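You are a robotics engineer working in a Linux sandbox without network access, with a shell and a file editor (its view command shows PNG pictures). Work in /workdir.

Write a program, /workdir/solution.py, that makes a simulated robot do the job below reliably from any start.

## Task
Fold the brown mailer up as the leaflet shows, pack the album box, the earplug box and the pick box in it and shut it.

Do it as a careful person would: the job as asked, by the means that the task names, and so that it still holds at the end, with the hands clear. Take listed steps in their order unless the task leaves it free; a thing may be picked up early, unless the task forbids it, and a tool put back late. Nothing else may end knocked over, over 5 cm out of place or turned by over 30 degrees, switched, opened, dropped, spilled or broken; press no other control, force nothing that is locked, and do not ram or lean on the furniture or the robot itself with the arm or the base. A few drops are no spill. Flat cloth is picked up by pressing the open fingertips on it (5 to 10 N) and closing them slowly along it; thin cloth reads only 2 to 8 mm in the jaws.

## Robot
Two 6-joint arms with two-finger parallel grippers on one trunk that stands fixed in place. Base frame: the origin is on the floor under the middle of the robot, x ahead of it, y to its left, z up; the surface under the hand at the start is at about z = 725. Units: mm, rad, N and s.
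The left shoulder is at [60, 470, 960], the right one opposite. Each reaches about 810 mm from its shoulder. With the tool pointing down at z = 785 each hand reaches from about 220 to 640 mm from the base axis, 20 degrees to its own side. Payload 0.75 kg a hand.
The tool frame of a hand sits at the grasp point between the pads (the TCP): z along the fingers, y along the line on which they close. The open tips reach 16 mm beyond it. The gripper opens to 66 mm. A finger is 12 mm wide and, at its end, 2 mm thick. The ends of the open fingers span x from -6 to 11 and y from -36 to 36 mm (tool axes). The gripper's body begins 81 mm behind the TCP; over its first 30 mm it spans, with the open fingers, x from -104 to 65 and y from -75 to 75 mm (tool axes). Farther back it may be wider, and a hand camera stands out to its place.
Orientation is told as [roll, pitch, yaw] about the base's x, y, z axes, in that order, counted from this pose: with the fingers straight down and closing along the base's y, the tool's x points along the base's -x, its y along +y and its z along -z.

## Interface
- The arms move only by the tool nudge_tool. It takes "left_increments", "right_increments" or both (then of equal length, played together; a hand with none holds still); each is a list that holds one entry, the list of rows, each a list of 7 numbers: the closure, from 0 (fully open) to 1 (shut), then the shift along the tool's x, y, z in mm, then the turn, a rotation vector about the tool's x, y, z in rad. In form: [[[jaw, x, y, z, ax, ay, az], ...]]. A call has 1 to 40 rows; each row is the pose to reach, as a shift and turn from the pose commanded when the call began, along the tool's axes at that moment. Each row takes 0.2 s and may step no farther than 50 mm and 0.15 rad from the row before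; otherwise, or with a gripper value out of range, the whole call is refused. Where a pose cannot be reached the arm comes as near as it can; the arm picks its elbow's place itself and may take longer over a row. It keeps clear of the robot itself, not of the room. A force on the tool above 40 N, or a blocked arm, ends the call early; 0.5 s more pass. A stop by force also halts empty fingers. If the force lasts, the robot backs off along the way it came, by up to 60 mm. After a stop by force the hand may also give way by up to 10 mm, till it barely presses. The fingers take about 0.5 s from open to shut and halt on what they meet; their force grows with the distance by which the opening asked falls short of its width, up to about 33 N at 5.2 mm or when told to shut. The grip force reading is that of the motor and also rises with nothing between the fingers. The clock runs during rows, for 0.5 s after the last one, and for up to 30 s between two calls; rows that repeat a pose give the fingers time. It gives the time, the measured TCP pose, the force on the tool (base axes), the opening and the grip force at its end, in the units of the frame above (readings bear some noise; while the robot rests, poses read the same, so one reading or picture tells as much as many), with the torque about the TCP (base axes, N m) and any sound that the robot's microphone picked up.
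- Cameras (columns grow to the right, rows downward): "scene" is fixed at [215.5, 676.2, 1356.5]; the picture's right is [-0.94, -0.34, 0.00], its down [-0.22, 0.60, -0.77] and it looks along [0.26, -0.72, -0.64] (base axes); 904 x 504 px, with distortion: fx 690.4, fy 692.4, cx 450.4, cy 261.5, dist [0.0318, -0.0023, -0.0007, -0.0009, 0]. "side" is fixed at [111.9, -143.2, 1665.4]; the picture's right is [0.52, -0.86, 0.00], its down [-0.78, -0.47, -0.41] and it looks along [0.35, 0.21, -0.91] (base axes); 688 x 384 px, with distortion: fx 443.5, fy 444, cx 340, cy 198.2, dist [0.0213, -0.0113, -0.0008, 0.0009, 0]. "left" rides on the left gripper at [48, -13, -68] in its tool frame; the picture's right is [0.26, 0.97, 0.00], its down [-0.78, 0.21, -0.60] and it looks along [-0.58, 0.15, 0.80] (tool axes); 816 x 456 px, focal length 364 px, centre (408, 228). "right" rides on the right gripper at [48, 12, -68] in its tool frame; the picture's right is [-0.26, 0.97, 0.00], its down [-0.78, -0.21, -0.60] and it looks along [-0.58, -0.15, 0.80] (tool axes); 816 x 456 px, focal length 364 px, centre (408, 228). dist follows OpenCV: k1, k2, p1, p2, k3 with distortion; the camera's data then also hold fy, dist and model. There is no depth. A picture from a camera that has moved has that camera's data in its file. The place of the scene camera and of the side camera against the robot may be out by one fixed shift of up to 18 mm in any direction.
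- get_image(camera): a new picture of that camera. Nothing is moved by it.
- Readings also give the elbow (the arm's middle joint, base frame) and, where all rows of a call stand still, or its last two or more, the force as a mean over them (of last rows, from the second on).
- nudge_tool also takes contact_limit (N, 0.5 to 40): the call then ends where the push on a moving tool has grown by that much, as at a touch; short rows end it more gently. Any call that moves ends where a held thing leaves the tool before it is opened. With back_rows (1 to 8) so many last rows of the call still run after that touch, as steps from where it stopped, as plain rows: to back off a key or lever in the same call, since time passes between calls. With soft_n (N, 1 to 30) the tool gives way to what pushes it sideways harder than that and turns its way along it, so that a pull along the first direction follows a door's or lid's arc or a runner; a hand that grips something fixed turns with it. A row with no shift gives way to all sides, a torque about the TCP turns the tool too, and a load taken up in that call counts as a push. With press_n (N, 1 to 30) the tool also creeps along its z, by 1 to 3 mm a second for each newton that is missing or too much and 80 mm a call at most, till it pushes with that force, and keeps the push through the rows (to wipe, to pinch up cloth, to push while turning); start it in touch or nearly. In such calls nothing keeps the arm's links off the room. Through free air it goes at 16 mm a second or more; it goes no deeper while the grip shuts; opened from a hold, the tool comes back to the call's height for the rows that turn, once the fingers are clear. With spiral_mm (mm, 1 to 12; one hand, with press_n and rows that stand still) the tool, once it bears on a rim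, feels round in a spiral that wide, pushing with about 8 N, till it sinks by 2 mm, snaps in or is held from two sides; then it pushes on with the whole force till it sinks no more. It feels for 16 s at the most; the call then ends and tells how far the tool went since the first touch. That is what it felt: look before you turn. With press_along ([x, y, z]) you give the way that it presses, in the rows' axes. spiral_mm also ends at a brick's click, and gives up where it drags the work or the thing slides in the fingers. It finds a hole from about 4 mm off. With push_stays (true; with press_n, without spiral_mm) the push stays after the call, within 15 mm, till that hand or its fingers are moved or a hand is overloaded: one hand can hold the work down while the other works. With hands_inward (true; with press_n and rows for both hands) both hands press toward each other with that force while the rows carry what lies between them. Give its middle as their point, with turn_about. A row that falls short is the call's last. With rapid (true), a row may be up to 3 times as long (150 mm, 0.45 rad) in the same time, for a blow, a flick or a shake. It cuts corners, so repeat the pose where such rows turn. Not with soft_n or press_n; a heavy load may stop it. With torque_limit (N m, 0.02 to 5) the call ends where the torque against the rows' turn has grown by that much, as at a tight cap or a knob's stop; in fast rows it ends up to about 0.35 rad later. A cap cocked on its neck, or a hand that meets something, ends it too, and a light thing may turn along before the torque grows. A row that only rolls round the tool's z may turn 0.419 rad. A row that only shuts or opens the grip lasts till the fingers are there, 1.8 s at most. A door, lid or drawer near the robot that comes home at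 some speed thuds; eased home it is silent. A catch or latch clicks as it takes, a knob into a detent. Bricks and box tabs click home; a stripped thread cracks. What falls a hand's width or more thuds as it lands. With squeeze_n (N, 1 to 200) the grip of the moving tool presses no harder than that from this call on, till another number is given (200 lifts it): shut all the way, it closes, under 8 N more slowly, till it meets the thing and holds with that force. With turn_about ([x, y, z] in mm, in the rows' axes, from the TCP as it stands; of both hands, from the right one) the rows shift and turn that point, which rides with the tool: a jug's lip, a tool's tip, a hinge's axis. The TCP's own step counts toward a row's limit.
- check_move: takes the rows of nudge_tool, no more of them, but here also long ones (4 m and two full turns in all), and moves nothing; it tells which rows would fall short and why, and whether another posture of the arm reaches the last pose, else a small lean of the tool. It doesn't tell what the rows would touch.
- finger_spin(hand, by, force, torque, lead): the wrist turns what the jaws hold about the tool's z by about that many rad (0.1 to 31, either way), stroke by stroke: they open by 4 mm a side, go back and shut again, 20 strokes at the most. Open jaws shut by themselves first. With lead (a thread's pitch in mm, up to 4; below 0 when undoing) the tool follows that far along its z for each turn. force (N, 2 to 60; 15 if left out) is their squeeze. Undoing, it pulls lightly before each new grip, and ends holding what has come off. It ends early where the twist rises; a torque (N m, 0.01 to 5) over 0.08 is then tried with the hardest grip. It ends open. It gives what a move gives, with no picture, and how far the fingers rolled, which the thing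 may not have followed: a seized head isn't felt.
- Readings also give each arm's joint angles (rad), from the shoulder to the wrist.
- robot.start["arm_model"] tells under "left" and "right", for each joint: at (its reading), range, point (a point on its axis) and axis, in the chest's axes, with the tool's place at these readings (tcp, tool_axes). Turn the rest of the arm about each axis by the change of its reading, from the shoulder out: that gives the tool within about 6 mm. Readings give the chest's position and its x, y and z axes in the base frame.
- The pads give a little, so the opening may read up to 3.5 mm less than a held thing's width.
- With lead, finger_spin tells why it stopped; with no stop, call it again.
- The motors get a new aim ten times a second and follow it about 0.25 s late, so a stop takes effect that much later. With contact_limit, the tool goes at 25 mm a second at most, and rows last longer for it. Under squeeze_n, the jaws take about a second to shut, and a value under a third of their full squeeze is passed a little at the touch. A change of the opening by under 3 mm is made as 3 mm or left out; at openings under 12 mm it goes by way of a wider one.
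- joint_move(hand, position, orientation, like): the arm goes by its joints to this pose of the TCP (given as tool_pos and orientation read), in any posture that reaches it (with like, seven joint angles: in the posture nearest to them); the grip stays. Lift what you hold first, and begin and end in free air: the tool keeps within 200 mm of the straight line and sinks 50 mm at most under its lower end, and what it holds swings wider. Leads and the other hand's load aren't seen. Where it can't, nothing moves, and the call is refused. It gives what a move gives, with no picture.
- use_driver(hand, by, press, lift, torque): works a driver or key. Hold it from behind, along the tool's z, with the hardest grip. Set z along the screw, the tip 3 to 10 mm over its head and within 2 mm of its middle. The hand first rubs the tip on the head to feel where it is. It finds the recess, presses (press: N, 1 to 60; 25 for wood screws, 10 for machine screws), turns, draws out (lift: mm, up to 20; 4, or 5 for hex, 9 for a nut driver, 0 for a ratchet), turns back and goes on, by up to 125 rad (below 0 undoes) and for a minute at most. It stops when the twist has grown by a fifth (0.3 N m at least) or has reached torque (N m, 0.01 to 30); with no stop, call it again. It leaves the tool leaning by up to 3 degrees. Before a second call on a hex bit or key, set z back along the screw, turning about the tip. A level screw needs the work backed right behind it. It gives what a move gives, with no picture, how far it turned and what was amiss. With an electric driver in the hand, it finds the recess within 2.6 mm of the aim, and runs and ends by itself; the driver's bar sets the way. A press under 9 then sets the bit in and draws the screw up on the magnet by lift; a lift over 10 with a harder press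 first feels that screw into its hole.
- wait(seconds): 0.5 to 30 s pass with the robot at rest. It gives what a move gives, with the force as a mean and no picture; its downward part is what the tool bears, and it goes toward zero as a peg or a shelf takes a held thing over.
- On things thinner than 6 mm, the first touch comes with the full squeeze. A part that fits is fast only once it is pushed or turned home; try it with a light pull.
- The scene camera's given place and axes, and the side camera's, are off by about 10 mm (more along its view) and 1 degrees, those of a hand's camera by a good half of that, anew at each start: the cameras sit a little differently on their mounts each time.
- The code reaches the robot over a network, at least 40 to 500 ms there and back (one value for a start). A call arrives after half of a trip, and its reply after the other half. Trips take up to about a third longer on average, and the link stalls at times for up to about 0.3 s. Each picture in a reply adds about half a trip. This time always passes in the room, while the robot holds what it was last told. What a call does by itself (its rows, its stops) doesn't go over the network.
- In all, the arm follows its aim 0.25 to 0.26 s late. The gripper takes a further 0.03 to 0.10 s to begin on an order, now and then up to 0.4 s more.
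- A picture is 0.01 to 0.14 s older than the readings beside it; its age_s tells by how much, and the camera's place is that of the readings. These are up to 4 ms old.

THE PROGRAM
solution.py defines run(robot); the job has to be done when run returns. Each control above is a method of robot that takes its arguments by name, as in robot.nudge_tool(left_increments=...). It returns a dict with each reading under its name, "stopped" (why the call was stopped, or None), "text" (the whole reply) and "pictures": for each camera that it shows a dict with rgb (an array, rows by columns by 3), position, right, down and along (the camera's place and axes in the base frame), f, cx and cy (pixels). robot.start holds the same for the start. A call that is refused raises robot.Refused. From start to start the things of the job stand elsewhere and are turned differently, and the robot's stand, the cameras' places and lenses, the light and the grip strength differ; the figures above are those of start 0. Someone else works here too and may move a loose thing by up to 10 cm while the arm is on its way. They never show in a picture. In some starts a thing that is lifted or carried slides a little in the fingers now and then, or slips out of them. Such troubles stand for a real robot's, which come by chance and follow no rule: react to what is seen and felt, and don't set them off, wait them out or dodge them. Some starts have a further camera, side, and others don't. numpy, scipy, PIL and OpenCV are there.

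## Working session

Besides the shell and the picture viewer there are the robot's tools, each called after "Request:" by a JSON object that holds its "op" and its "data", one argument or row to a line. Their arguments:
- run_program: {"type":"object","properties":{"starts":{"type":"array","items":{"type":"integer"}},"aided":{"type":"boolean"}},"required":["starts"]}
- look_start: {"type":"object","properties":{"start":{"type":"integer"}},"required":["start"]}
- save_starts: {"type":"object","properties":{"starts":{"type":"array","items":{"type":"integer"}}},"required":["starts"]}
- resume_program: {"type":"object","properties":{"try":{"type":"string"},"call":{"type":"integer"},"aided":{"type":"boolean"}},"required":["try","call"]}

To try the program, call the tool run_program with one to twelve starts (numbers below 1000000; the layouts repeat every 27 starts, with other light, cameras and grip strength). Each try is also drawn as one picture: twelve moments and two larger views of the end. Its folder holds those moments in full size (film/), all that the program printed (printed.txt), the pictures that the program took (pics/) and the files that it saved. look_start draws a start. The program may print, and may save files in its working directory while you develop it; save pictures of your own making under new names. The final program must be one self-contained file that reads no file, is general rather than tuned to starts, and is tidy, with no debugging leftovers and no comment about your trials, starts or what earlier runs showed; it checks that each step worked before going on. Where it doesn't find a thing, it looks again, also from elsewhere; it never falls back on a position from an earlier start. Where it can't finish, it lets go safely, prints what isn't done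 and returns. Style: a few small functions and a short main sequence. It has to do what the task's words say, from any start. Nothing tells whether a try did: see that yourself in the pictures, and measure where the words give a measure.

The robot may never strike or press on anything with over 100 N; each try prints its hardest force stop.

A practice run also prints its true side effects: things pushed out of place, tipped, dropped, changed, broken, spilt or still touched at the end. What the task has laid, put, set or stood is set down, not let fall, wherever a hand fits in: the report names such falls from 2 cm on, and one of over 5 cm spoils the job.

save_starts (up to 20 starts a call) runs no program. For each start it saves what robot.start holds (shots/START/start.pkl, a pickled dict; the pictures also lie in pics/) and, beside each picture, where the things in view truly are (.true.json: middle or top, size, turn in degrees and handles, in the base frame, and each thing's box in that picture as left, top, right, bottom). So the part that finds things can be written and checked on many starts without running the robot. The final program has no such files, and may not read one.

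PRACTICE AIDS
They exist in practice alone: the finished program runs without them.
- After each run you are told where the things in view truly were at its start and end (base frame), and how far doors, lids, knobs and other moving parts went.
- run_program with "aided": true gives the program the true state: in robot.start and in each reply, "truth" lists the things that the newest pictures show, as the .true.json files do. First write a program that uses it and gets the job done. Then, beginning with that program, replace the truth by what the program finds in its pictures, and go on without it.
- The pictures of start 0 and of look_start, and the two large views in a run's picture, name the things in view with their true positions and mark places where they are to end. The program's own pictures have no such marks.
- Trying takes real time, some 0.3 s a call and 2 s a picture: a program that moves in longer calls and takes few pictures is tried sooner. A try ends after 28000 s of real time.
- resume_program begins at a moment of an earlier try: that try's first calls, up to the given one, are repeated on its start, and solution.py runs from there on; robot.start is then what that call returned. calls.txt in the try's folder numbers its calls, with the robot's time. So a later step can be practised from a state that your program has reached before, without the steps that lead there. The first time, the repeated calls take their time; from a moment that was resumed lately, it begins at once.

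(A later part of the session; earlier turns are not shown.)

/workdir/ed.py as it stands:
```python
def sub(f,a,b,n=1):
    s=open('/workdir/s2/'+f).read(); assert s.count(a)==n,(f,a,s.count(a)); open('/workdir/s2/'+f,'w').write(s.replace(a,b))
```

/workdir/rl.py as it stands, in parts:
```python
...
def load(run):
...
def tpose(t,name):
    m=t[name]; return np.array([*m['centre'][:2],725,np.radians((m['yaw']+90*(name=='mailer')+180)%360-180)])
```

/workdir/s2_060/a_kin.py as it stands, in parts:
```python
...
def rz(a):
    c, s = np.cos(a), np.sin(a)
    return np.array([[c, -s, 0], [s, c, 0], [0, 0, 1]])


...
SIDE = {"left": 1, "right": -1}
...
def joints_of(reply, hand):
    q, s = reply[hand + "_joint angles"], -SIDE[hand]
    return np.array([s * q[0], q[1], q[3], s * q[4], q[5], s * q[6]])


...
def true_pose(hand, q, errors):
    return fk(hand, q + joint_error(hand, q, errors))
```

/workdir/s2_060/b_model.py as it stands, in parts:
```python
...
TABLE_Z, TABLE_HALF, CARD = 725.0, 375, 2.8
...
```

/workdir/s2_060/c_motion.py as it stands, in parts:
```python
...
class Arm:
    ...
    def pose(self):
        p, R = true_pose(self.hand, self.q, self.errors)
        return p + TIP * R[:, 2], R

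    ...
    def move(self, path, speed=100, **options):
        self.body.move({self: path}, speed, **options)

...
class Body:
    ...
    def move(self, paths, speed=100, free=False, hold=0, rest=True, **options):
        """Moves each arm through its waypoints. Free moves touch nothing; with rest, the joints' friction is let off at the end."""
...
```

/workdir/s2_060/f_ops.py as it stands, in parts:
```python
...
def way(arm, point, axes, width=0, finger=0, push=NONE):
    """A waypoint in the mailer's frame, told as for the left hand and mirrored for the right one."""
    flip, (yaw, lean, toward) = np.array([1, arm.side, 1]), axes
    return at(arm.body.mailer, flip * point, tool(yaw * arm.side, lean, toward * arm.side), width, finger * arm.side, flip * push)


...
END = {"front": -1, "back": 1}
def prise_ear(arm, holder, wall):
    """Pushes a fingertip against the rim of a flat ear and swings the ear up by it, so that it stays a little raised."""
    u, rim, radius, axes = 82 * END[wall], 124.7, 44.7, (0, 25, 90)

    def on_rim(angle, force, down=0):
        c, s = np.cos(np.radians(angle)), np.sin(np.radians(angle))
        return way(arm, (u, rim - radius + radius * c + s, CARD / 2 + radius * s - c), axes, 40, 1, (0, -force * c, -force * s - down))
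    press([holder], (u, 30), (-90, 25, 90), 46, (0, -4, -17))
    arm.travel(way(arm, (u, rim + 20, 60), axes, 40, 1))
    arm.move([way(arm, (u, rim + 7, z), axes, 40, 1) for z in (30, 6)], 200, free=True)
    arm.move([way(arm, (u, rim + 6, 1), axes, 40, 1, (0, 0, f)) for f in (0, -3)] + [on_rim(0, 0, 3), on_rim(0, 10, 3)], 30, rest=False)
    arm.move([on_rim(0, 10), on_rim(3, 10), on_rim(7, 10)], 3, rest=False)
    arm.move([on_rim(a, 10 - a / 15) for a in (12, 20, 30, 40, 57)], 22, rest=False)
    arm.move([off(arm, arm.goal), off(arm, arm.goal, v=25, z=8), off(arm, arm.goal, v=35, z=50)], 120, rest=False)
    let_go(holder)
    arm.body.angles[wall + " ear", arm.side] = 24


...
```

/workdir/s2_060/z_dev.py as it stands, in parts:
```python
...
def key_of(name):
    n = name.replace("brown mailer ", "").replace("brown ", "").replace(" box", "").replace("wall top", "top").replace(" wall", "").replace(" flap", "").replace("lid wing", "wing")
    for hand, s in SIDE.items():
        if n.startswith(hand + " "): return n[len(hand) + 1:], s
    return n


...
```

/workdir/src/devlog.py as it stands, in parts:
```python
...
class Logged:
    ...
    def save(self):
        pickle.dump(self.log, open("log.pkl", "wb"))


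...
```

```bash
cd /workdir; cat st.py; cat s2/z_dev.py; cat build2.py; cat s2/b_model.py
```

```text
# st.py regex RUN... : trace lines of the calls whose 'where' matches
import sys,re,io,contextlib
pat=sys.argv[1]; only=sys.argv[2].split(',') if sys.argv[2]!='-' else None; runs=sys.argv[3:]; sys.argv=sys.argv[:1]
import tr,glob
from rl import *
tr.ONLY=only
for run in [d.split('/')[-1] for r in runs for d in sorted(glob.glob('/workdir/runs/'+r+'*'))]:
    L=load(run); ids={i for i,(n,k,r) in enumerate(L) if re.search(pat,r.get('where',''))}
    b=io.StringIO()
    with contextlib.redirect_stdout(b): tr.trace(run,0,9999)
    print(run)
    for l in b.getvalue().split('\n'):
        if l and int(l.split()[0]) in ids: print(' ',l)


# ================================================================ development only
import pickle, base64, sys, time


class Logged:
    def __init__(self, robot):
        self.r = robot; self.start = dict(robot.start); self.Refused = robot.Refused
        self.start.setdefault("pictures", {})
        self.log = [("start", {}, self.slim(robot.start))]
        self.truth = {}
        self.see(robot.start)
    def see(self, r):
        for t in r.get("truth") or []:
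            self.truth[key_of(t["name"])] = dict(t, call=len(self.log) - 1)
    def slim(self, r):
        o = {k: v for k, v in r.items() if k != "pictures"}
        o["pictures"] = {c: {a: b for a, b in p.items() if a != "rgb"} for c, p in (r.get("pictures") or {}).items()}
        return o
    def __getattr__(self, name):
        def call(**k):
            names, f = [], sys._getframe(1)
            while f and len(names) < 14: names.append(f.f_code.co_name); f = f.f_back
            where = "/".join(n for n in names[:names.index("run") if "run" in names else None][::-1] if n[0] != "<" and n not in ("split_send", "send", "move", "until", "dev_stage"))
            try:
                r = getattr(self.r, name)(**k)
            except Exception as e:
                self.log.append((name, k, {"refused": str(e), "where": where})); raise
            self.log.append((name, k, dict(self.slim(r), where=where))); self.see(r)
            if r.get("stopped"): print(len(self.log) - 1, where, "STOP", r["stopped"][:70])
            return r
        return call
    def note(self, tag, **k):
        self.log[-1][2].setdefault("notes", []).append((tag, pickle.loads(pickle.dumps(k))))


def key_of(name):
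    n = name.replace("brown mailer ", "").replace("brown ", "").replace(" box", "").replace("wall top", "top").replace(" wall", "").replace(" flap", "").replace("lid wing", "wing")
    for hand, s in SIDE.items():
        if n.startswith(hand + " "): return n[len(hand) + 1:], s
    return n


def short(k):
    return k if isinstance(k, str) else "LR"[k[1] < 0] + k[0].replace("front ear", "fe").replace("back ear", "be")


def state_of(body):
    return dict({k: v for k, v in vars(body).items() if k not in ("robot", "arms", "left", "right")},
                arms={a.hand: {k: tuple(v) if k == "goal" else v for k, v in vars(a).items() if k != "body"} for a in body.arms})


def restore(body, state):
    vars(body).update({k: v for k, v in state.items() if k != "arms"})
    for a in body.arms:
        vars(a).update(state["arms"][a.hand]); a.goal = Step(*a.goal)


def true_mailer(robot):
    m = robot.truth["mailer"]
    return np.array([m["centre"][0], m["centre"][1], TABLE_Z, np.radians((m["yaw"] + 270) % 360 - 180)])


def noted(function, tag):
    def wrapped(first, *a, **k):
        body = getattr(first, "body", first); before, call = pickle.loads(pickle.dumps(state_of(body))), len(body.robot.log)
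        args = [[x.hand for x in v] if isinstance(v, (list, tuple)) and v and isinstance(v[0], Arm) else v for v in a]
        result = "raised"
        try:
            result = function(first, *a, **k)
            return result
        finally:
            body.robot.note(tag, before=before, after=state_of(body), hand=getattr(first, "hand", None), args=args, first=call, result=result, truth=body.robot.truth)
    return wrapped


def guided(function):
    def wrapped(body, lookers, creases=()):
        robot, first, prior = body.robot, len(body.robot.log), dict(body.angles)
        try:
            function(body, lookers, creases)
        except Failed as e:
            if not AIDED: raise
            print(first, e)
        if AIDED and "mailer" in robot.truth:
            body.mailer = true_mailer(robot) + body.offset
            body.angles = {**prior, **{k: t["now"] for k, t in robot.truth.items() if "now" in t and t["call"] >= first and (k in prior or k in creases or abs(t["now"]) > 3)}}
            missing = [k for k in creases if robot.truth.get(k, {}).get("call", -1) < first]
            if missing: print(first, "no truth for", missing)
    return wrapped


inspect = guided(noted(inspect, "inspect"))
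sight_box, slipped, find_boxes = noted(sight_box, "sight"), noted(slipped, "slipped"), noted(find_boxes, "find")
real_run = run
plain_send = Body.send


def split_send(self, commands, **options):
    names, f = [], sys._getframe(1)
    while f: names.append(f.f_code.co_name); f = f.f_back
    if SPLIT not in names or options.get("squeeze_n"): return plain_send(self, commands, **options)
    for i in range(0, len(next(iter(commands.values()))), 2):
        plain_send(self, {a: c[i:i + 2] for a, c in commands.items()}, **options)


Body.send = split_send


def dev_stage(stage):
    def wrapped(body):
        body.robot.note("checkpoint", name=stage.__name__, state=state_of(body))
        if stage.__name__ == UNTIL: raise KeyboardInterrupt
        stage(body)
        if stage.__name__ == "survey" and "mailer" in body.robot.truth:
            body.offset = (body.mailer - true_mailer(body.robot)) * [1, 1, 0, 1]
    wrapped.__name__, wrapped.__doc__ = stage.__name__, stage.__doc__
    return wrapped


def run(robot):
    global STAGES, Body
    robot, Plain = Logged(robot), Body
    np.set_printoptions(precision=1, suppress=True, linewidth=200)
    def Body(robot):
        body = Plain(robot)
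        if BLOB: restore(body, pickle.loads(base64.b64decode(BLOB)))
        return body
    names = [s.__name__ for s in STAGES]
    STAGES = [dev_stage(s) for s in STAGES[names.index(STAGE) if BLOB else 0:]]
    try:
        real_run(robot)
    except KeyboardInterrupt:
        pass
    except Failed as e:
        print("FAILED", len(robot.log) - 1, robot.log[-1][2].get("where"), e)
    except Exception:
        import traceback; print(traceback.format_exc().replace('^', '').replace('~', '')[-600:])
    finally:
        print("cpu", round(time.process_time()))
        pickle.dump(robot.log, open("log.pkl", "wb"))
# build2.py [final] [aided] [until=stage] [from=run:stage]
import sys,pickle,glob,base64
A=dict((a.split('=')+[1])[:2] for a in sys.argv[1:])
src=''.join(open(f).read() for f in sorted(glob.glob('/workdir/s2/[a-y]_*.py')))
if 'final' not in A:
    blob=stage=None
    if 'from' in A:
        run,stage=A['from'].split(':'); d=sorted(glob.glob(f'/workdir/runs/{run}*'))[0]; L=pickle.load(open(d+'/log.pkl','rb'))
        for i,(n,k,r) in enumerate(L):
            for tag,c in r.get('notes',[]):
                if tag=='checkpoint' and c['name']==stage and blob is None: blob=base64.b64encode(pickle.dumps(c['state'])).decode(); at=i
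        last=int(open(d+'/calls.txt').read().split('\n')[-2].split()[0]); print('try',d.split('/')[-1],'call',last-(len(L)-1-at))
    src+=open('/workdir/s2/z_dev.py').read()+f'\n\nAIDED = {"aided" in A}\nUNTIL = {A.get("until")!r}\nBLOB = {blob!r}\nSTAGE = {stage!r}\nSPLIT = {A.get("split")!r}\n'
open('/workdir/solution.py','w').write(src); compile(src,'solution.py','exec')


# ---------------------------------------------------------------- the things

TABLE_Z, TABLE_HALF, CARD = 725.0, 375, 2.8
BOXES = {"earplug": (80, 48, 16), "pick": (70, 45, 16), "album": (95, 50, 16)}


def mirrored(half):
    return np.vstack([half, np.array(half)[::-1] * [1, -1]])


def panels():
    """For each panel: its parent, a point of its crease, the way that it lies from there, and its outline on the flat blank."""
    table = {
        "base": (None, (0, 0), (1, 0), mirrored([(-50.4, 83), (50.4, 83)])),
        "front": ("base", (-49, 0), (-1, 0), mirrored([(-119.5, 80), (-49, 80)])),
        "back": ("base", (49, 0), (1, 0), mirrored([(49, 80), (120, 80)])),
        "lid": ("back", (120, 0), (1, 0), mirrored([(120, 72), (214.4, 72)])),
        "tuck": ("lid", (214.4, 0), (1, 0), mirrored([(214.4, 67.4), (257, 67.4), (265.3, 65.8), (272.6, 61.1), (277.5, 53.9), (279.2, 45.3)]))}
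    halves = [
        ("front ear", "front", 80, [(-117.5, 80), (-116.4, 99.5), (-102, 124.7), (-56, 124.7), (-52, 120.7), (-52, 80)]),
        ("back ear", "back", 80, [(52, 80), (52, 120.7), (56, 124.7), (102, 124.7), (116.4, 99.5), (117.5, 80)]),
        ("wing", "lid", 72, [(122, 72), (127.5, 92.9), (133, 103), (140.9, 113.6), (150.6, 123.8), (162.7, 133.8), (186, 133.8), (207.4, 72)]),
        ("outer", "base", 83, [(-50.5, 83), (-50.5, 154.4), (50.5, 154.4), (50.5, 83)]),
        ("top", "outer", 154.4, [(-46.5, 154.4), (-46.5, 161), (46.5, 161), (46.5, 154.4)]),
        ("inner", "top", 161, [(-46.5, 161), (-43.4, 229.9), (43.4, 229.9), (46.5, 161)])]
    for side in SIDE.values():
        for name, parent, v, outline in halves:
            table[name, side] = (parent if parent in table else (parent, side), (0, v * side), (0, side), np.array(outline) * [1, side])
    return table


PANELS = panels()
OUTLINE = mirrored([(-119.5, 10), (-119.5, 80), (-117.5, 80), (-116.4, 99.5), (-102, 124.7), (-56, 124.7), (-52, 120.7), (-52, 87),
                    (-50.5, 87), (-50.5, 154.2), (-46.5, 154.2), (-43.4, 229.9), (-10, 229.9), (-8, 232.7), (8, 232.7), (10, 229.9),
                    (43.4, 229.9), (46.5, 154.2), (50.5, 154.2), (50.5, 87), (52, 87), (52, 120.7), (56, 124.7), (102, 124.7),
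                    (116.4, 99.5), (117.5, 80), (119.5, 80), (122, 71.6), (124.3, 82.8), (127.5, 92.9), (133, 103), (140.9, 113.6),
                    (150.6, 123.8), (162.7, 133.8), (186, 133.8), (207.4, 73.6), (213.7, 73.8), (214.8, 67.4), (257, 67.4),
                    (265.3, 65.8), (272.6, 61.1), (277.5, 53.9), (279.2, 45.3)])


def folded(angles, panel, points):
    """Where points of a panel of the flat blank get to when the creases have these angles (degrees)."""
    points = np.asarray(points, float)
    while panel != "base":
        parent, crease, direction, _ = PANELS[panel]
        if angles.get(panel):
            pivot = np.array([*crease, CARD / 2])
            points = (points - pivot) @ rotmat(np.radians(angles[panel]) * np.array([direction[1], -direction[0], 0])).T + pivot
        panel = parent
    return points


def face(angles, panel, point, force=0.0):
    """A point on a panel's outer face, and the push that folds the panel from there."""
    place, inside = folded(angles, panel, [(*point, 0), (*point, 1)])
    return place, force * (inside - place)


def prism(outline, height):
    return np.array([(*point, z) for z in (0, height) for point in outline], float)


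SOLIDS = {panel: prism(outline, CARD) for panel, (_, _, _, outline) in PANELS.items()}
```

```bash
cd /workdir; cat tr.py; cat rl.py | head -60; DIG=1 python3 st.py 'lift_front/.*prise_ear$' Lfe 060_start | grep -v '^  *$' | awk '/^060/{print; n=0; next} {n++; if(n<=5) print}' | cut -c1-110
```

```text
# tr.py run first last : per call, where, fingertips in the mailer's true frame, force, creases
from rl import *
def trace(run,a,b):
    L=load(run); T={}; E=None
    for i,(n,k,r) in enumerate(L):
        for t in r.get('truth') or []: T[key_of(t['name'])]=dict(t,call=i)
        for tag,c in r.get('notes',[]):
            st=c.get('after') or c.get('state'); E={h:st['arms'][h]['errors'] for h in SIDE}; off=st.get('offset',np.zeros(4))
        if not a<=i<=b or n=='get_image': continue
        o=f"{i} {r.get('where','').split('/')[-1][:11]} "
        if 'mailer' in T and E is not None:
            M=tpose(T,'mailer')+off
            for h in SIDE:
                if h+'_increments' not in k and k.get('hand')!=h: continue
                p,R=true_pose(h,joints_of(r['reading'],h),E[h]); w=r['reading'][h+'_gripper_width']; p=p+16*R[:,2]+4*R[:,0]
                tips=[rz(M[3]).T@(p+f*SIDE[h]*w/2*R[:,1]-M[:3]) for f in ((1,-1) if w>3 else (0,))]
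                o+=h[0]+''.join('(%.0f,%.0f,%.1f)'%tuple(t) for t in tips)+'F(%.0f,%.0f,%.0f) '%tuple(r['reading'][h+'_contact_force'])
            m=T['mailer']; o+=f"|{'' if m['call']==i else '~'}M{m['centre'][0]:.0f},{m['centre'][1]:.0f},{m['yaw']+90:.0f}"+(f" t{m['tilt']:.0f}" if m.get('tilt',0)>1 else '')+' '
        o+=' '.join(f"{short(k)}={t['now']:.{DIG}f}" for k,t in T.items() if "now" in t and t["call"]==i and abs(t["now"])>1.5-1.6*DIG and (not ONLY or any(x in short(k) for x in ONLY)))
        print(o+(' STOP' if r.get('stopped') else '')+(' '+r['heard'] if r.get('heard') else ''))
import os
DIG=int(os.environ.get('DIG',0))
ONLY=sys.argv[4].split(',') if len(sys.argv)>4 else None
if __name__=='__main__': trace(sys.argv[1],int(sys.argv[2]),int(sys.argv[3]))
# loads a dev run: log with picture files, views with the state at that time
import lib2
from lib2 import *
_z=open('/workdir/s2/z_dev.py').read(); exec(_z[:_z.index('def noted(')],globals())
def load(run):
    d=sorted(glob.glob(f'/workdir/runs/{run}*'))[0]; L=pickle.load(open(d+'/log.pkl','rb')); by={}
    for f in sorted(glob.glob(d+'/pics/*.png')): by.setdefault(f[:-4].split('_')[-1],[]).append(f)
    last={}
    for n,k,r in L:
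        if 'left_tool_pos' in r: last=r
        r['reading']=last
    for n,k,r in L[::-1]:
        for c,p in r.get('pictures',{}).items():
            if by.get(c): p['file']=by[c].pop()
    return L
def notes(L,tag): return [(i,c) for i,(n,k,r) in enumerate(L) for t,c in r.get('notes',[]) if t==tag]
class Stub:
    def __init__(s,L): s.start=dict(L[0][2])
def body_at(L,state):
    b=Body(Stub(L)); restore(b,pickle.loads(pickle.dumps(state))); return b
def views_of(L,b,first,last):
    V={}
    for n,k,r in L[first:last+1]:
        if n=='get_image':
            c=k['camera']; p=dict(r['pictures'][c]); p['rgb']=cv2.imread(p['file'])[:,:,::-1].copy()
            arm={'left':b.left,'right':b.right}.get(c)
            if arm: arm.read(r['reading'])
            v=View(p,arm,b.cameras.get(c)); v.rgb=p['rgb']; v.name=c; V.setdefault(c,v)
    return V
def draw(v,solids,colour=(0,0,255),im=None):
    im=v.rgb[:,:,::-1].copy() if im is None else im
    for s in solids:
        P=np.int32(v.project(s)*8); n=len(P)//2
        cv2.polylines(im,[P[:n],P[n:]] if n<5 and np.linalg.norm(s[0]-s[n])>5 else [P[:n]],True,colour,1,cv2.LINE_AA,3)
    return im
def evid(v): return np.uint8(np.dstack([v.evidence[...,1]*255,v.evidence[...,0]*200,v.evidence[...,0]*255]))
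def grid(ims,cols,name,w=600):
    ims=[cv2.resize(i,(w,w*456//816),interpolation=cv2.INTER_AREA) for i in ims]; ims+=[ims[0]*0]*(-len(ims)%cols)
    cv2.imwrite('/workdir/pics/'+name+'.png',np.vstack([np.hstack(ims[i:i+cols]) for i in range(0,len(ims),cols)]))
def tpose(t,name):
    m=t[name]; return np.array([*m['centre'][:2],725,np.radians((m['yaw']+90*(name=='mailer')+180)%360-180)])
060_start1088
  163 prise_ear l(-82,131,7.2)(-81,94,24.2)F(-3,4,3) |M359,-1,0 Lfe=0.0
  164 prise_ear l(-82,123,1.8)(-82,86,19.6)F(-2,17,13) |M359,-1,0 Lfe=0.0
  165 prise_ear l(-81,123,3.3)(-82,85,21.2)F(4,9,-6) |M359,-1,0 Lfe=1.5
  166 prise_ear l(-82,109,35.8)(-82,72,52.7)F(1,6,2) |M359,-1,0 Lfe=49.0
  167 prise_ear l(-82,141,85.8)(-82,105,102.7)F(3,-5,-3) |M359,-1,0 Lfe=20.5
060_start1108
  163 prise_ear l(-81,133,5.8)(-82,95,23.7)F(-2,1,0) |M367,-4,-2 Lfe=0.0
  164 prise_ear l(-82,119,3.2)(-83,83,20.3)F(0,11,8) |M367,-4,-2 Lfe=-0.0
  165 prise_ear l(-83,119,6.0)(-84,82,23.2)F(3,6,-5) |M367,-4,-2 Lfe=3.2
  166 prise_ear l(-88,103,35.2)(-88,67,51.4)F(1,-2,-3) |M367,-4,-2 Lfe=-0.0
  167 prise_ear l(-82,140,87.9)(-82,105,104.2)F(3,-3,-3) |M367,-4,-2 Lfe=-0.0
060_start1111
  197 prise_ear l(-84,130,6.8)(-84,93,24.2)F(-2,2,2) |M369,0,0 Lfe=0.0
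  198 prise_ear l(-81,128,1.5)(-81,91,18.5)F(-5,22,17) |M369,0,0 Lfe=-0.0
  199 prise_ear l(-82,128,2.7)(-82,91,19.5)F(4,9,-4) |M369,-1,0 Lfe=1.4
  200 prise_ear l(-81,107,39.5)(-80,71,56.0)F(-2,10,7) |M369,-1,0 Lfe=57.8
  201 prise_ear l(-82,139,87.5)(-82,103,103.9)F(3,-4,-4) |M369,0,0 Lfe=25.8
060_start1113
  197 prise_ear l(-83,128,7.9)(-83,93,24.8)F(-1,2,2) |M359,-1,-1 Lfe=0.2
  198 prise_ear l(-84,123,1.7)(-84,84,19.7)F(-1,17,12) |M359,-1,-1 Lfe=0.1
  199 prise_ear l(-81,124,3.9)(-82,85,21.6)F(3,11,-5) |M358,-1,0 Lfe=2.5
  200 prise_ear l(-86,103,35.3)(-87,67,51.8)F(-1,0,-4) |M358,-1,0 Lfe=1.3
  201 prise_ear l(-80,139,88.4)(-80,103,105.1)F(3,-3,-3) |M358,-1,0 Lfe=1.3
060_start1114
  193 prise_ear l(-80,132,6.8)(-80,97,23.3)F(-1,2,1) |M363,3,0 Lfe=0.2
  194 prise_ear l(-83,124,1.4)(-84,87,18.5)F(-2,13,7) |M363,3,0 Lfe=0.0
  195 prise_ear l(-83,124,2.6)(-84,87,19.8)F(2,10,-5) |M363,3,0 Lfe=1.4
  196 prise_ear l(-86,104,35.0)(-87,69,51.5)F(-2,2,-3) |M363,3,0 Lfe=4.4
  197 prise_ear l(-81,140,87.4)(-82,105,103.6)F(3,-4,-3) |M363,3,0 Lfe=4.4
060_start1116
  182 prise_ear l(-85,131,6.0)(-85,95,23.1)F(-2,1,3) |M359,-4,0 Lfe=0.0
  183 prise_ear l(-83,124,2.7)(-83,86,20.7)F(-2,18,14) |M359,-4,0 Lfe=-0.1
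  184 prise_ear l(-83,124,3.2)(-83,86,21.0)F(4,9,-6) |M359,-4,0 Lfe=0.6
  185 prise_ear l(-83,110,35.3)(-83,73,52.3)F(-1,10,3) |M359,-4,0 Lfe=46.7
  186 prise_ear l(-82,140,88.2)(-82,104,105.2)F(3,-3,-3) |M359,-4,0 Lfe=19.2
060_start1119
  179 prise_ear l(-80,134,6.1)(-81,96,23.5)F(-2,3,1) |M360,1,0 Lfe=0.2
  180 prise_ear l(-82,124,1.4)(-83,87,18.4)F(-1,16,10) |M360,1,0 Lfe=0.0
  181 prise_ear l(-82,124,3.8)(-83,87,20.7)F(2,10,-5) |M360,1,0 Lfe=3.7
  182 prise_ear l(-87,105,35.4)(-88,70,51.6)F(-0,1,-3) |M360,1,0 Lfe=3.8
  183 prise_ear l(-81,141,88.1)(-81,106,104.6)F(3,-4,-3) |M360,1,0 Lfe=3.8
060_start1127
  193 prise_ear l(-83,132,5.8)(-83,94,23.5)F(-2,2,2) |M364,2,0 Lfe=0.0
  194 prise_ear l(-82,123,1.2)(-82,86,18.4)F(-1,17,12) |M364,2,0 Lfe=-0.0
  195 prise_ear l(-82,123,5.2)(-82,87,22.3)F(1,9,-4) |M364,1,0 Lfe=5.3
  196 prise_ear l(-89,102,34.8)(-89,67,51.2)F(-0,1,-4) |M364,1,0 Lfe=2.7
  197 prise_ear l(-82,141,87.7)(-82,106,104.1)F(2,-3,-4) |M364,1,0 Lfe=2.7
060_start1129
  163 prise_ear l(-82,131,6.3)(-82,94,23.7)F(-1,1,2) |M360,4,-1 Lfe=0.1
  164 prise_ear l(-82,128,0.8)(-82,91,18.1)F(-2,26,19) |M360,4,-1 Lfe=0.0
  165 prise_ear l(-83,129,1.7)(-82,91,19.0)F(7,8,-4) |M361,3,-1 Lfe=0.9
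  166 prise_ear l(-88,99,42.1)(-88,63,59.4)F(-2,4,2) |M361,3,-1 Lfe=26.3
  167 prise_ear l(-82,140,88.1)(-82,104,105.1)F(3,-5,-4) |M361,3,-1 Lfe=26.3
060_start1131
  198 prise_ear l(-82,133,4.0)(-82,97,20.5)F(-2,3,1) |M362,0,2 Lfe=0.3
  199 prise_ear l(-80,124,3.1)(-81,87,20.5)F(-2,18,13) |M362,0,2 Lfe=0.2
  200 prise_ear l(-80,125,4.3)(-81,87,21.5)F(3,9,-4) |M362,-1,2 Lfe=1.9
  201 prise_ear l(-84,105,35.4)(-85,69,51.9)F(-1,1,-3) |M362,-1,2 Lfe=2.0
  202 prise_ear l(-79,141,87.4)(-80,105,103.9)F(3,-4,-4) |M362,0,2 Lfe=2.0
060_start1132
  184 prise_ear l(-80,132,6.3)(-80,96,23.2)F(-1,1,1) |M368,6,0 Lfe=0.0
  185 prise_ear l(-82,125,0.4)(-83,87,18.3)F(-1,16,11) |M368,6,0 Lfe=-0.0
  186 prise_ear l(-81,125,3.1)(-82,86,20.8)F(3,9,-4) |M368,6,0 Lfe=3.2
  187 prise_ear l(-86,105,35.3)(-87,68,52.0)F(-1,2,-3) |M368,6,0 Lfe=4.5
  188 prise_ear l(-81,141,88.3)(-81,105,105.0)F(4,-4,-3) |M368,6,0 Lfe=4.5
060_start1133
  192 prise_ear l(-80,131,5.6)(-80,93,23.3)F(-1,1,0) |M367,-2,-1 Lfe=0.0
  193 prise_ear l(-84,119,1.7)(-84,82,18.5)F(-2,12,6) |M367,-2,-1 Lfe=-0.0
  194 prise_ear l(-84,119,4.5)(-85,82,21.6)F(1,8,-4) |M367,-2,-1 Lfe=3.8
  195 prise_ear l(-87,101,34.9)(-87,66,51.0)F(-1,0,-4) |M367,-2,-1 Lfe=3.1
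  196 prise_ear l(-81,138,88.2)(-81,103,104.6)F(4,-4,-2) |M367,-2,-1 Lfe=3.1
```

```bash
cd /workdir; ls runs | awk -F_ '{print $1}' | sort | uniq -c | tail -15 | tr '\n' ' '; cat > pr.py <<'E'
# pr.py RUNS : one line for each prise_ear try
import sys,glob
runs=sys.argv[1:]; sys.argv=sys.argv[:1]
from rl import *
rows=[]
for run in [d.split('/')[-1] for r in runs for d in sorted(glob.glob('/workdir/runs/'+r+'*'))]:
    try: L=load(run)
    except Exception as e: continue
    T={}; E=None; cur=[]; out={}
    for i,(n,k,r) in enumerate(L):
        for t in r.get('truth') or []: T[key_of(t['name'])]=dict(t,call=i)
        for tag,c in r.get('notes',[]):
            st=c.get('after') or c.get('state'); E={h:st['arms'][h]['errors'] for h in SIDE}; off=st.get('offset',np.zeros(4))
        w=r.get('where','')
        if w.endswith('prise_ear') and 'mailer' in T:
            wall='back' if 'lift_back' in w else 'front'; h='left' if 'left_increments' in k else 'right'
            M=tpose(T,'mailer')+off
            p,R=true_pose(h,joints_of(r['reading'],h),E[h]); wd=r['reading'][h+'_gripper_width']; p=p+16*R[:,2]+4*R[:,0]
            tip=rz(M[3]).T@(p+SIDE[h]*wd/2*R[:,1]-M[:3])
            cur.append((tip,np.array(r['reading'][h+'_contact_force']),T.get((wall+' ear',SIDE[h]),{}).get('now',np.nan),wall,M))
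        elif cur:
            if len(cur)>=5:
                a=cur[-5:] if len(cur)==5 else [cur[0],cur[1],*cur[-3:]]
                out.setdefault(a[0][3],[]).append(f"v{a[1][0][1]:.0f} z{a[1][0][2]:.1f}>{a[2][0][2]:.1f} F{a[1][1][1]:.0f},{a[2][1][1]:.0f} e{a[2][2]:.1f}>{a[4][2]:.0f}")
                rows.append((a[0][3]=='front',a[1][0][1],a[1][0][2],a[2][0][2],a[1][1][1],a[2][1][1],a[2][2],a[4][2]))
            cur=[]
    for wall,o in out.items(): print(run,wall,len(o),' | '.join(o[:3]+(o[-1:] if len(o)>3 else [])))
np.save('pr.npy',rows)
E
python3 pr.py 054 055 056 060 | cut -c1-170
```

```text
      6 046       5 047       8 048      10 049      12 050       1 051       1 052       1 053       1 054       1 055      12 056      12 057       1 058       1 059      12 060 056_start271 back 2 v121 z1.6>2.1 F13,8 e1.5>3 | v121 z1.1>3.9 F13,10 e6.3>25
056_start271 front 4 v120 z1.7>5.1 F9,6 e3.8>-0 | v120 z1.6>5.9 F11,6 e4.3>1 | v119 z2.3>4.6 F12,7 e4.6>2 | v119 z2.0>5.5 F12,6 e6.7>21
056_start274 back 1 v124 z1.6>2.8 F16,10 e0.8>18
056_start274 front 3 v125 z1.9>4.3 F16,8 e2.6>-0 | v125 z1.8>2.3 F19,9 e0.5>4 | v123 z2.2>4.3 F18,10 e6.6>24
056_start276 back 1 v124 z1.4>1.9 F18,10 e0.6>20
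056_start276 front 2 v124 z1.3>3.6 F17,11 e2.5>4 | v123 z1.4>3.9 F16,11 e6.8>24
056_start277 back 1 v124 z1.0>1.8 F17,10 e0.9>21
056_start277 front 1 v125 z1.7>3.0 F17,10 e1.9>22
056_start279 back 2 v124 z1.3>1.7 F16,12 e0.9>3 | v125 z0.8>2.9 F15,13 e5.4>28
056_start279 front 2 v124 z1.7>3.2 F16,11 e2.4>2 | v124 z1.4>2.9 F15,10 e4.3>24
056_start280 back 1 v122 z1.5>2.1 F14,9 e0.6>20
056_start280 front 2 v121 z1.3>4.9 F14,8 e4.1>2 | v121 z1.4>4.8 F12,8 e5.9>24
056_start281 back 2 v123 z0.7>0.9 F16,10 e0.6>3 | v123 z1.2>1.2 F14,10 e3.6>26
056_start281 front 6 v120 z2.6>4.4 F12,7 e2.5>0 | v120 z2.3>5.1 F7,6 e3.2>-0 | v120 z2.0>3.8 F14,8 e2.0>0 | v119 z2.3>4.6 F12,9 e3.0>19
056_start282 back 1 v127 z-0.1>0.6 F19,13 e0.5>24
056_start282 front 2 v128 z0.2>2.2 F18,7 e3.2>4 | v124 z0.6>3.4 F16,8 e8.6>26
056_start285 back 1 v123 z2.1>2.0 F17,9 e0.6>21
056_start285 front 1 v126 z1.8>4.2 F23,7 e3.2>24
056_start290 back 2 v122 z1.5>2.4 F16,11 e1.5>1 | v123 z1.2>1.9 F16,11 e1.5>27
056_start290 front 1 v124 z1.4>3.0 F18,11 e1.9>21
056_start292 back 2 v124 z0.3>3.7 F16,10 e3.4>0 | v124 z0.6>3.2 F14,9 e3.1>14
056_start292 front 2 v127 z0.5>2.2 F15,10 e2.2>5 | v126 z0.9>9.9 F14,2 e30.4>25
056_start293 back 1 v124 z0.9>0.6 F17,9 e0.4>21
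056_start293 front 1 v123 z1.1>1.3 F18,10 e0.6>22
060_start1088 back 1 v125 z1.4>2.0 F20,12 e0.4>23
060_start1088 front 1 v123 z1.8>3.3 F17,9 e1.5>20
060_start1108 back 1 v120 z2.1>3.1 F16,10 e0.5>22
060_start1108 front 20 v119 z3.2>6.0 F11,6 e3.2>-0 | v120 z3.4>6.6 F13,5 e4.1>-0 | v119 z3.6>4.5 F10,7 e1.7>-0 | v119 z3.8>5.5 F13,8 e2.1>0
060_start1111 back 2 v125 z2.0>1.7 F18,7 e0.1>3 | v125 z1.7>3.5 F16,6 e5.4>26
060_start1111 front 1 v128 z1.5>2.7 F22,9 e1.4>26
060_start1113 back 2 v124 z1.4>2.5 F15,10 e1.5>0 | v124 z1.9>3.1 F16,12 e3.4>22
060_start1113 front 2 v123 z1.7>3.9 F17,11 e2.5>1 | v124 z1.3>4.6 F17,12 e4.7>22
060_start1114 back 3 v122 z1.3>3.8 F12,9 e1.9>0 | v122 z1.8>2.4 F19,8 e0.8>3 | v122 z2.4>3.7 F17,10 e4.7>27
060_start1114 front 2 v124 z1.4>2.6 F13,10 e1.4>4 | v123 z1.8>8.8 F13,4 e24.1>25
060_start1116 back 1 v124 z2.1>5.3 F17,10 e3.2>19
060_start1116 front 1 v124 z2.7>3.2 F18,9 e0.6>19
060_start1119 back 2 v123 z0.5>0.8 F17,9 e0.6>5 | v121 z0.9>2.6 F16,12 e6.5>26
060_start1119 front 2 v124 z1.4>3.8 F16,10 e3.7>4 | v123 z0.8>4.2 F17,10 e8.2>24
060_start1127 back 3 v124 z1.8>2.9 F16,8 e1.5>0 | v125 z1.6>1.8 F18,10 e0.3>5 | v123 z1.8>2.0 F16,10 e5.6>26
060_start1127 front 2 v123 z1.2>5.2 F17,9 e5.3>3 | v122 z1.0>2.7 F19,11 e4.7>25
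060_start1129 back 1 v125 z1.6>1.9 F19,8 e0.4>26
060_start1129 front 1 v128 z0.8>1.7 F26,8 e0.9>26
060_start1131 back 1 v124 z1.8>3.0 F20,11 e1.3>23
060_start1131 front 2 v124 z3.1>4.3 F18,9 e1.9>2 | v124 z3.3>4.2 F18,10 e3.5>24
060_start1132 back 1 v123 z0.8>2.6 F15,9 e2.1>20
060_start1132 front 2 v125 z0.4>3.1 F16,9 e3.2>4 | v124 z1.0>5.4 F14,10 e9.1>25
060_start1133 back 2 v121 z0.8>2.8 F15,8 e1.6>1 | v120 z1.8>4.6 F13,9 e4.4>20
060_start1133 front 2 v119 z1.7>4.5 F12,8 e3.8>3 | v117 z1.9>6.3 F9,5 e12.9>22
```

```bash
cd /workdir; python3 - <<'E'
from ed import sub
sub('f_ops.py','''    """Pushes a fingertip against the rim of a flat ear and swings the ear up by it, so that it stays a little raised."""
    u, rim, radius, axes = 82 * END[wall], 124.7, 44.7, (0, 25, 90)

    def on_rim(angle, force, down=0):
        c, s = np.cos(np.radians(angle)), np.sin(np.radians(angle))
        return way(arm, (u, rim - radius + radius * c + s, CARD / 2 + radius * s - c), axes, 40, 1, (0, -force * c, -force * s - down))
''','''    """Feels for the rim of a flat ear with a fingertip and swings the ear up by it, so that it stays a little raised."""
    u, rim, radius, axes, felt = 82 * END[wall], 124.7, 44.7, (0, 25, 90), np.zeros(3)

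    def on_rim(angle, force, down=0):
        c, s = np.cos(np.radians(angle)), np.sin(np.radians(angle))
        return way(arm, felt + (u, rim - radius + radius * c + s, CARD / 2 + radius * s - c), axes, 40, 1, (0, -force * c, -force * s - down))
''')
sub('f_ops.py','''    arm.move([on_rim(0, 10), on_rim(3, 10), on_rim(7, 10)], 3, rest=False)
    arm.move([on_rim(a, 10 - a / 15) for a in (12, 20, 30, 40, 57)], 22, rest=False)
''','''    felt = np.clip(rz(arm.body.mailer[3]).T @ (arm.pose()[0] - arm.goal.p) * (0, arm.side, 1) - (0, 0, 1), -7, 7)
    arm.move([on_rim(0, 12, 3)], 30, rest=False)
    arm.move([on_rim(a, 12) for a in (0, 3, 7)], 3, rest=False)
    arm.move([on_rim(a, 12 - a / 15) for a in (12, 20, 30, 40, 57)], 22, rest=False)
''')
E
sed -i 's/a=cur\[-5:\] if len(cur)==5 else \[cur\[0\],cur\[1\],\*cur\[-3:\]\]/a=cur[-5:]/' pr.py
python3 build2.py until=stand_walls
```

```text
(no output)
```

Request:
{"op": "run_program", "data": {
  "starts": [1108,281,271,1114,1127,1133,1113,1119,1131,1129,274,292],
  "aided": true
}}

```text
start 1108: the program ran to its end; ended at 417 s after 191 calls; force stops 0; side effects: none; picture: runs/061_start1108/film.png
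truly, at the start (base frame, mm): brown mailer middle [243.0, 2.0, 726.0], turned -115.0 degrees; album box middle [514.0, 132.0, 733.0], turned -80.0 degrees; brown mailer inside top [247.0, 0.0, 728.0], turned -115.0 degrees; earplug box middle [521.0, -287.0, 733.0], turned -21.0 degrees; pick box middle [403.0, 146.0, 733.0], turned -35.0 degrees; brown mailer left inner wall middle [325.0, 180.0, 726.0], turned to -0.0 degrees (shut 90.0, open 0.0); brown mailer left wall top middle [309.0, 146.0, 726.0], turned to -0.0 degrees (shut 90.0, open 0.0); brown mailer right lid wing middle [354.0, -156.0, 726.0], turned to 0.0 degrees (shut 90.0, open 0.0); brown mailer right back ear middle [276.0, -125.0, 726.0], turned to 0.0 degrees (shut 90.0, open 0.0); brown mailer left outer wall middle [293.0, 110.0, 726.0], turned to -0.0 degrees (shut 90.0, open 0.0); brown mailer left back ear middle [361.0, 60.0, 726.0], turned to 0.0 degrees (shut 90.0, open 0.0); brown mailer lid middle [396.0, -68.0, 726.0], turned to -0.0 degrees (shut 90.0, open 0.0); brown mailer back wall middle [320.0, -33.0, 726.0], turned to -0.0 degrees (shut 90.0, open 0.0); brown mailer right outer wall middle [194.0, -106.0, 726.0], turned to -0.0 degrees (shut 90.0, open 0.0); brown mailer left lid wing middle [435.0, 22.0, 726.0], turned to 0.0 degrees (shut 90.0, open 0.0); brown mailer right wall top middle [178.0, -141.0, 726.0], turned to -0.0 degrees (shut 90.0, open 0.0)
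truly, at the end (base frame, mm): brown mailer middle [362.0, -3.0, 726.0], turned -91.0 degrees; album box middle [512.0, 290.0, 733.0], turned 0.0 degrees; brown mailer inside top [366.0, -4.0, 728.0], turned -91.0 degrees; earplug box middle [521.0, -287.0, 733.0], turned -21.0 degrees; pick box middle [614.0, 290.0, 733.0], turned 180.0 degrees; brown mailer right lid wing middle [455.0, -103.0, 835.0], turned to 0.1 degrees (shut 90.0, open 0.0); brown mailer left lid wing middle [460.0, 92.0, 834.0], turned to -1.2 degrees (shut 90.0, open 0.0); brown mailer left front ear middle [302.0, 98.0, 759.0], turned to 22.6 degrees (shut 90.0, open 0.0); brown mailer right front ear middle [291.0, -103.0, 754.0], turned to 1.3 degrees (shut 90.0, open 0.0); brown mailer right inner wall middle [358.0, -199.0, 728.0], turned to -0.0 degrees (shut 90.0, open 0.0); brown mailer left inner wall middle [367.0, 192.0, 728.0], turned to 1.1 degrees (shut 90.0, open 0.0); brown mailer right wall top middle [359.0, -161.0, 727.0], turned to 1.1 degrees (shut 90.0, open 0.0); brown mailer left wall top middle [366.0, 154.0, 727.0], turned to 1.1 degrees (shut 90.0, open 0.0); brown mailer left back ear middle [422.0, 96.0, 760.0], turned to 16.9 degrees (shut 90.0, open 0.0); brown mailer right back ear middle [424.0, -106.0, 757.0], turned to -1.4 degrees (shut 90.0, open 0.0); brown mailer right outer wall middle [360.0, -122.0, 727.0], turned to 0.3 degrees (shut 90.0, open 0.0)
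truly, parts that move: brown mailer left inner wall turns from 90 (shut) to 0 (open) degrees: -0 at the start, -0 to 1.3 on the way, 1.1 at the end; brown mailer left wall top turns from 90 (shut) to 0 (open) degrees: -0 at the start, -0 to 1.3 on the way, 1.1 at the end; brown mailer right lid wing turns from 90 (shut) to 0 (open) degrees: 0 at the start, 0 to 0.2 on the way, 0.1 at the end; brown mailer right back ear turns from 90 (shut) to 0 (open) degrees: 0 at the start, -1.5 to 0.1 on the way, -1.4 at the end; brown mailer left outer wall turns from 90 (shut) to 0 (open) degrees: -0 at the start, -0.6 to -0 on the way, -0 at the end; brown mailer left back ear turns from 90 (shut) to 0 (open) degrees: 0 at the start, 0 to 52.7 on the way, 16.9 at the end; brown mailer lid turns from 90 (shut) to 0 (open) degrees: -0 at the start, -0.6 to 11 on the way, 2.9 at the end; brown mailer back wall turns from 90 (shut) to 0 (open) degrees: -0 at the start, -0 to 130.3 on the way, 65.9 at the end
cpu 25

start 281: the program ran to its end; ended at 432 s after 206 calls; force stops 0; side effects: none; picture: runs/061_start281/film.png
truly, at the start (base frame, mm): brown mailer middle [362.0, -7.0, 726.0], turned -56.0 degrees; album box middle [466.0, 290.0, 733.0], turned -95.0 degrees; brown mailer inside top [366.0, -5.0, 728.0], turned -56.0 degrees; earplug box middle [597.0, -161.0, 733.0], turned 3.0 degrees; pick box middle [663.0, 268.0, 733.0], turned -50.0 degrees; brown mailer right front ear middle [350.0, -138.0, 726.0], turned to -0.0 degrees (shut 90.0, open 0.0); brown mailer front wall middle [293.0, -54.0, 726.0], turned to 0.0 degrees (shut 90.0, open 0.0); brown mailer right outer wall middle [429.0, -106.0, 726.0], turned to -0.0 degrees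 (shut 90.0, open 0.0); brown mailer left back ear middle [375.0, 123.0, 726.0], turned to 0.0 degrees (shut 90.0, open 0.0); brown mailer left lid wing middle [446.0, 167.0, 726.0], turned to 0.0 degrees (shut 90.0, open 0.0); brown mailer right wall top middle [451.0, -138.0, 726.0], turned to -0.0 degrees (shut 90.0, open 0.0); brown mailer left wall top middle [274.0, 124.0, 726.0], turned to -0.0 degrees (shut 90.0, open 0.0); brown mailer left inner wall middle [253.0, 155.0, 726.0], turned to -0.0 degrees (shut 90.0, open 0.0); brown mailer left outer wall middle [296.0, 92.0, 726.0], turned to -0.0 degrees (shut 90.0, open 0.0); brown mailer right inner wall middle [472.0, -170.0, 726.0], turned to -0.0 degrees (shut 90.0, open 0.0); brown mailer right back ear middle [488.0, -45.0, 726.0], turned to 0.0 degrees (shut 90.0, open 0.0)
truly, at the end (base frame, mm): brown mailer middle [366.0, -5.0, 726.0], turned -92.0 degrees; album box middle [505.0, 296.0, 733.0], turned 150.0 degrees; brown mailer inside top [370.0, -6.0, 728.0], turned -92.0 degrees; earplug box middle [510.0, -303.0, 733.0], turned 29.0 degrees; pick box middle [663.0, 268.0, 733.0], turned -50.0 degrees; brown mailer right lid wing middle [459.0, -106.0, 834.0], turned to 0.1 degrees (shut 90.0, open 0.0); brown mailer left lid wing middle [466.0, 89.0, 834.0], turned to -1.2 degrees (shut 90.0, open 0.0); brown mailer left front ear middle [306.0, 96.0, 759.0], turned to 22.7 degrees (shut 90.0, open 0.0); brown mailer right front ear middle [293.0, -105.0, 754.0], turned to 1.3 degrees (shut 90.0, open 0.0); brown mailer right inner wall middle [360.0, -201.0, 727.0], turned to -0.0 degrees (shut 90.0, open 0.0); brown mailer right wall top middle [361.0, -163.0, 727.0], turned to 1.1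 degrees (shut 90.0, open 0.0); brown mailer left inner wall middle [372.0, 190.0, 728.0], turned to 1.1 degrees (shut 90.0, open 0.0); brown mailer left wall top middle [371.0, 152.0, 727.0], turned to 1.0 degrees (shut 90.0, open 0.0); brown mailer right back ear middle [426.0, -109.0, 757.0], turned to -1.4 degrees (shut 90.0, open 0.0); brown mailer left back ear middle [427.0, 93.0, 760.0], turned to 16.6 degrees (shut 90.0, open 0.0); brown mailer right outer wall middle [362.0, -124.0, 727.0], turned to 0.1 degrees (shut 90.0, open 0.0)
truly, parts that move: brown mailer right front ear turns from 90 (shut) to 0 (open) degrees: -0 at the start, -0 to 1.4 on the way, 1.3 at the end; brown mailer front wall turns from 90 (shut) to 0 (open) degrees: 0 at the start, 0 to 97.4 on the way, 52.8 at the end; brown mailer right outer wall turns from 90 (shut) to 0 (open) degrees: -0 at the start, -0.1 to 1.2 on the way, 0.1 at the end; brown mailer left back ear turns from 90 (shut) to 0 (open) degrees: 0 at the start, 0 to 53.2 on the way, 16.6 at the end; brown mailer left lid wing turns from 90 (shut) to 0 (open) degrees: 0 at the start, -2.4 to 0.1 on the way, -1.2 at the end; brown mailer right wall top turns from 90 (shut) to 0 (open) degrees: -0 at the start, -0 to 2.3 on the way, 1.1 at the end; brown mailer left wall top turns from 90 (shut) to 0 (open) degrees: -0 at the start, -0 to 1.2 on the way, 1 at the end; brown mailer left inner wall turns from 90 (shut) to 0 (open) degrees: -0 at the start, -0 to 1.3 on the way, 1.1 at the end
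cpu 26

start 271: the program ran to its end; ended at 467 s after 207 calls; force stops 0; side effects: none; picture: runs/061_start271/film.png
truly, at the start (base frame, mm): brown mailer middle [243.0, 2.0, 726.0], turned -115.0 degrees; album box middle [514.0, 132.0, 733.0], turned -80.0 degrees; brown mailer inside top [247.0, 0.0, 728.0], turned -115.0 degrees; earplug box middle [521.0, -287.0, 733.0], turned -21.0 degrees; pick box middle [403.0, 146.0, 733.0], turned -35.0 degrees; brown mailer right lid wing middle [354.0, -156.0, 726.0], turned to 0.0 degrees (shut 90.0, open 0.0); brown mailer lid middle [396.0, -68.0, 726.0], turned to -0.0 degrees (shut 90.0, open 0.0); brown mailer tuck flap middle [467.0, -101.0, 726.0], turned to -0.0 degrees (shut 90.0, open 0.0); brown mailer right back ear middle [276.0, -125.0, 726.0], turned to 0.0 degrees (shut 90.0, open 0.0); brown mailer back wall middle [320.0, -33.0, 726.0], turned to -0.0 degrees (shut 90.0, open 0.0); brown mailer left inner wall middle [325.0, 180.0, 726.0], turned to -0.0 degrees (shut 90.0, open 0.0); brown mailer left lid wing middle [435.0, 22.0, 726.0], turned to 0.0 degrees (shut 90.0, open 0.0); brown mailer left wall top middle [309.0, 146.0, 726.0], turned to -0.0 degrees (shut 90.0, open 0.0); brown mailer left outer wall middle [293.0, 110.0, 726.0], turned to -0.0 degrees (shut 90.0, open 0.0); brown mailer left back ear middle [361.0, 60.0, 726.0], turned to 0.0 degrees (shut 90.0, open 0.0); brown mailer right outer wall middle [194.0, -106.0, 726.0], turned to -0.0 degrees (shut 90.0, open 0.0)
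truly, at the end (base frame, mm): brown mailer middle [364.0, -1.0, 726.0], turned -91.0 degrees; album box middle [513.0, 287.0, 733.0], turned -1.0 degrees; brown mailer inside top [368.0, -1.0, 728.0], turned -91.0 degrees; earplug box middle [521.0, -287.0, 733.0], turned -21.0 degrees; pick box middle [615.0, 287.0, 733.0], turned 180.0 degrees; brown mailer left lid wing middle [461.0, 95.0, 834.0], turned to -1.2 degrees (shut 90.0, open 0.0); brown mailer right lid wing middle [457.0, -101.0, 834.0], turned to 0.1 degrees (shut 90.0, open 0.0); brown mailer left front ear middle [303.0, 100.0, 758.0], turned to 20.2 degrees (shut 90.0, open 0.0); brown mailer right front ear middle [294.0, -101.0, 754.0], turned to 1.3 degrees (shut 90.0, open 0.0); brown mailer right inner wall middle [360.0, -197.0, 728.0], turned to -0.0 degrees (shut 90.0, open 0.0); brown mailer left inner wall middle [367.0, 195.0, 728.0], turned to 1.1 degrees (shut 90.0, open 0.0); brown mailer right wall top middle [361.0, -159.0, 727.0], turned to 1.1 degrees (shut 90.0, open 0.0); brown mailer left wall top middle [367.0, 157.0, 727.0], turned to 1.2 degrees (shut 90.0, open 0.0); brown mailer left back ear middle [422.0, 98.0, 760.0], turned to 20.2 degrees (shut 90.0, open 0.0); brown mailer right back ear middle [426.0, -104.0, 757.0], turned to -1.3 degrees (shut 90.0, open 0.0); brown mailer right outer wall middle [362.0, -120.0, 727.0], turned to 0.5 degrees (shut 90.0, open 0.0)
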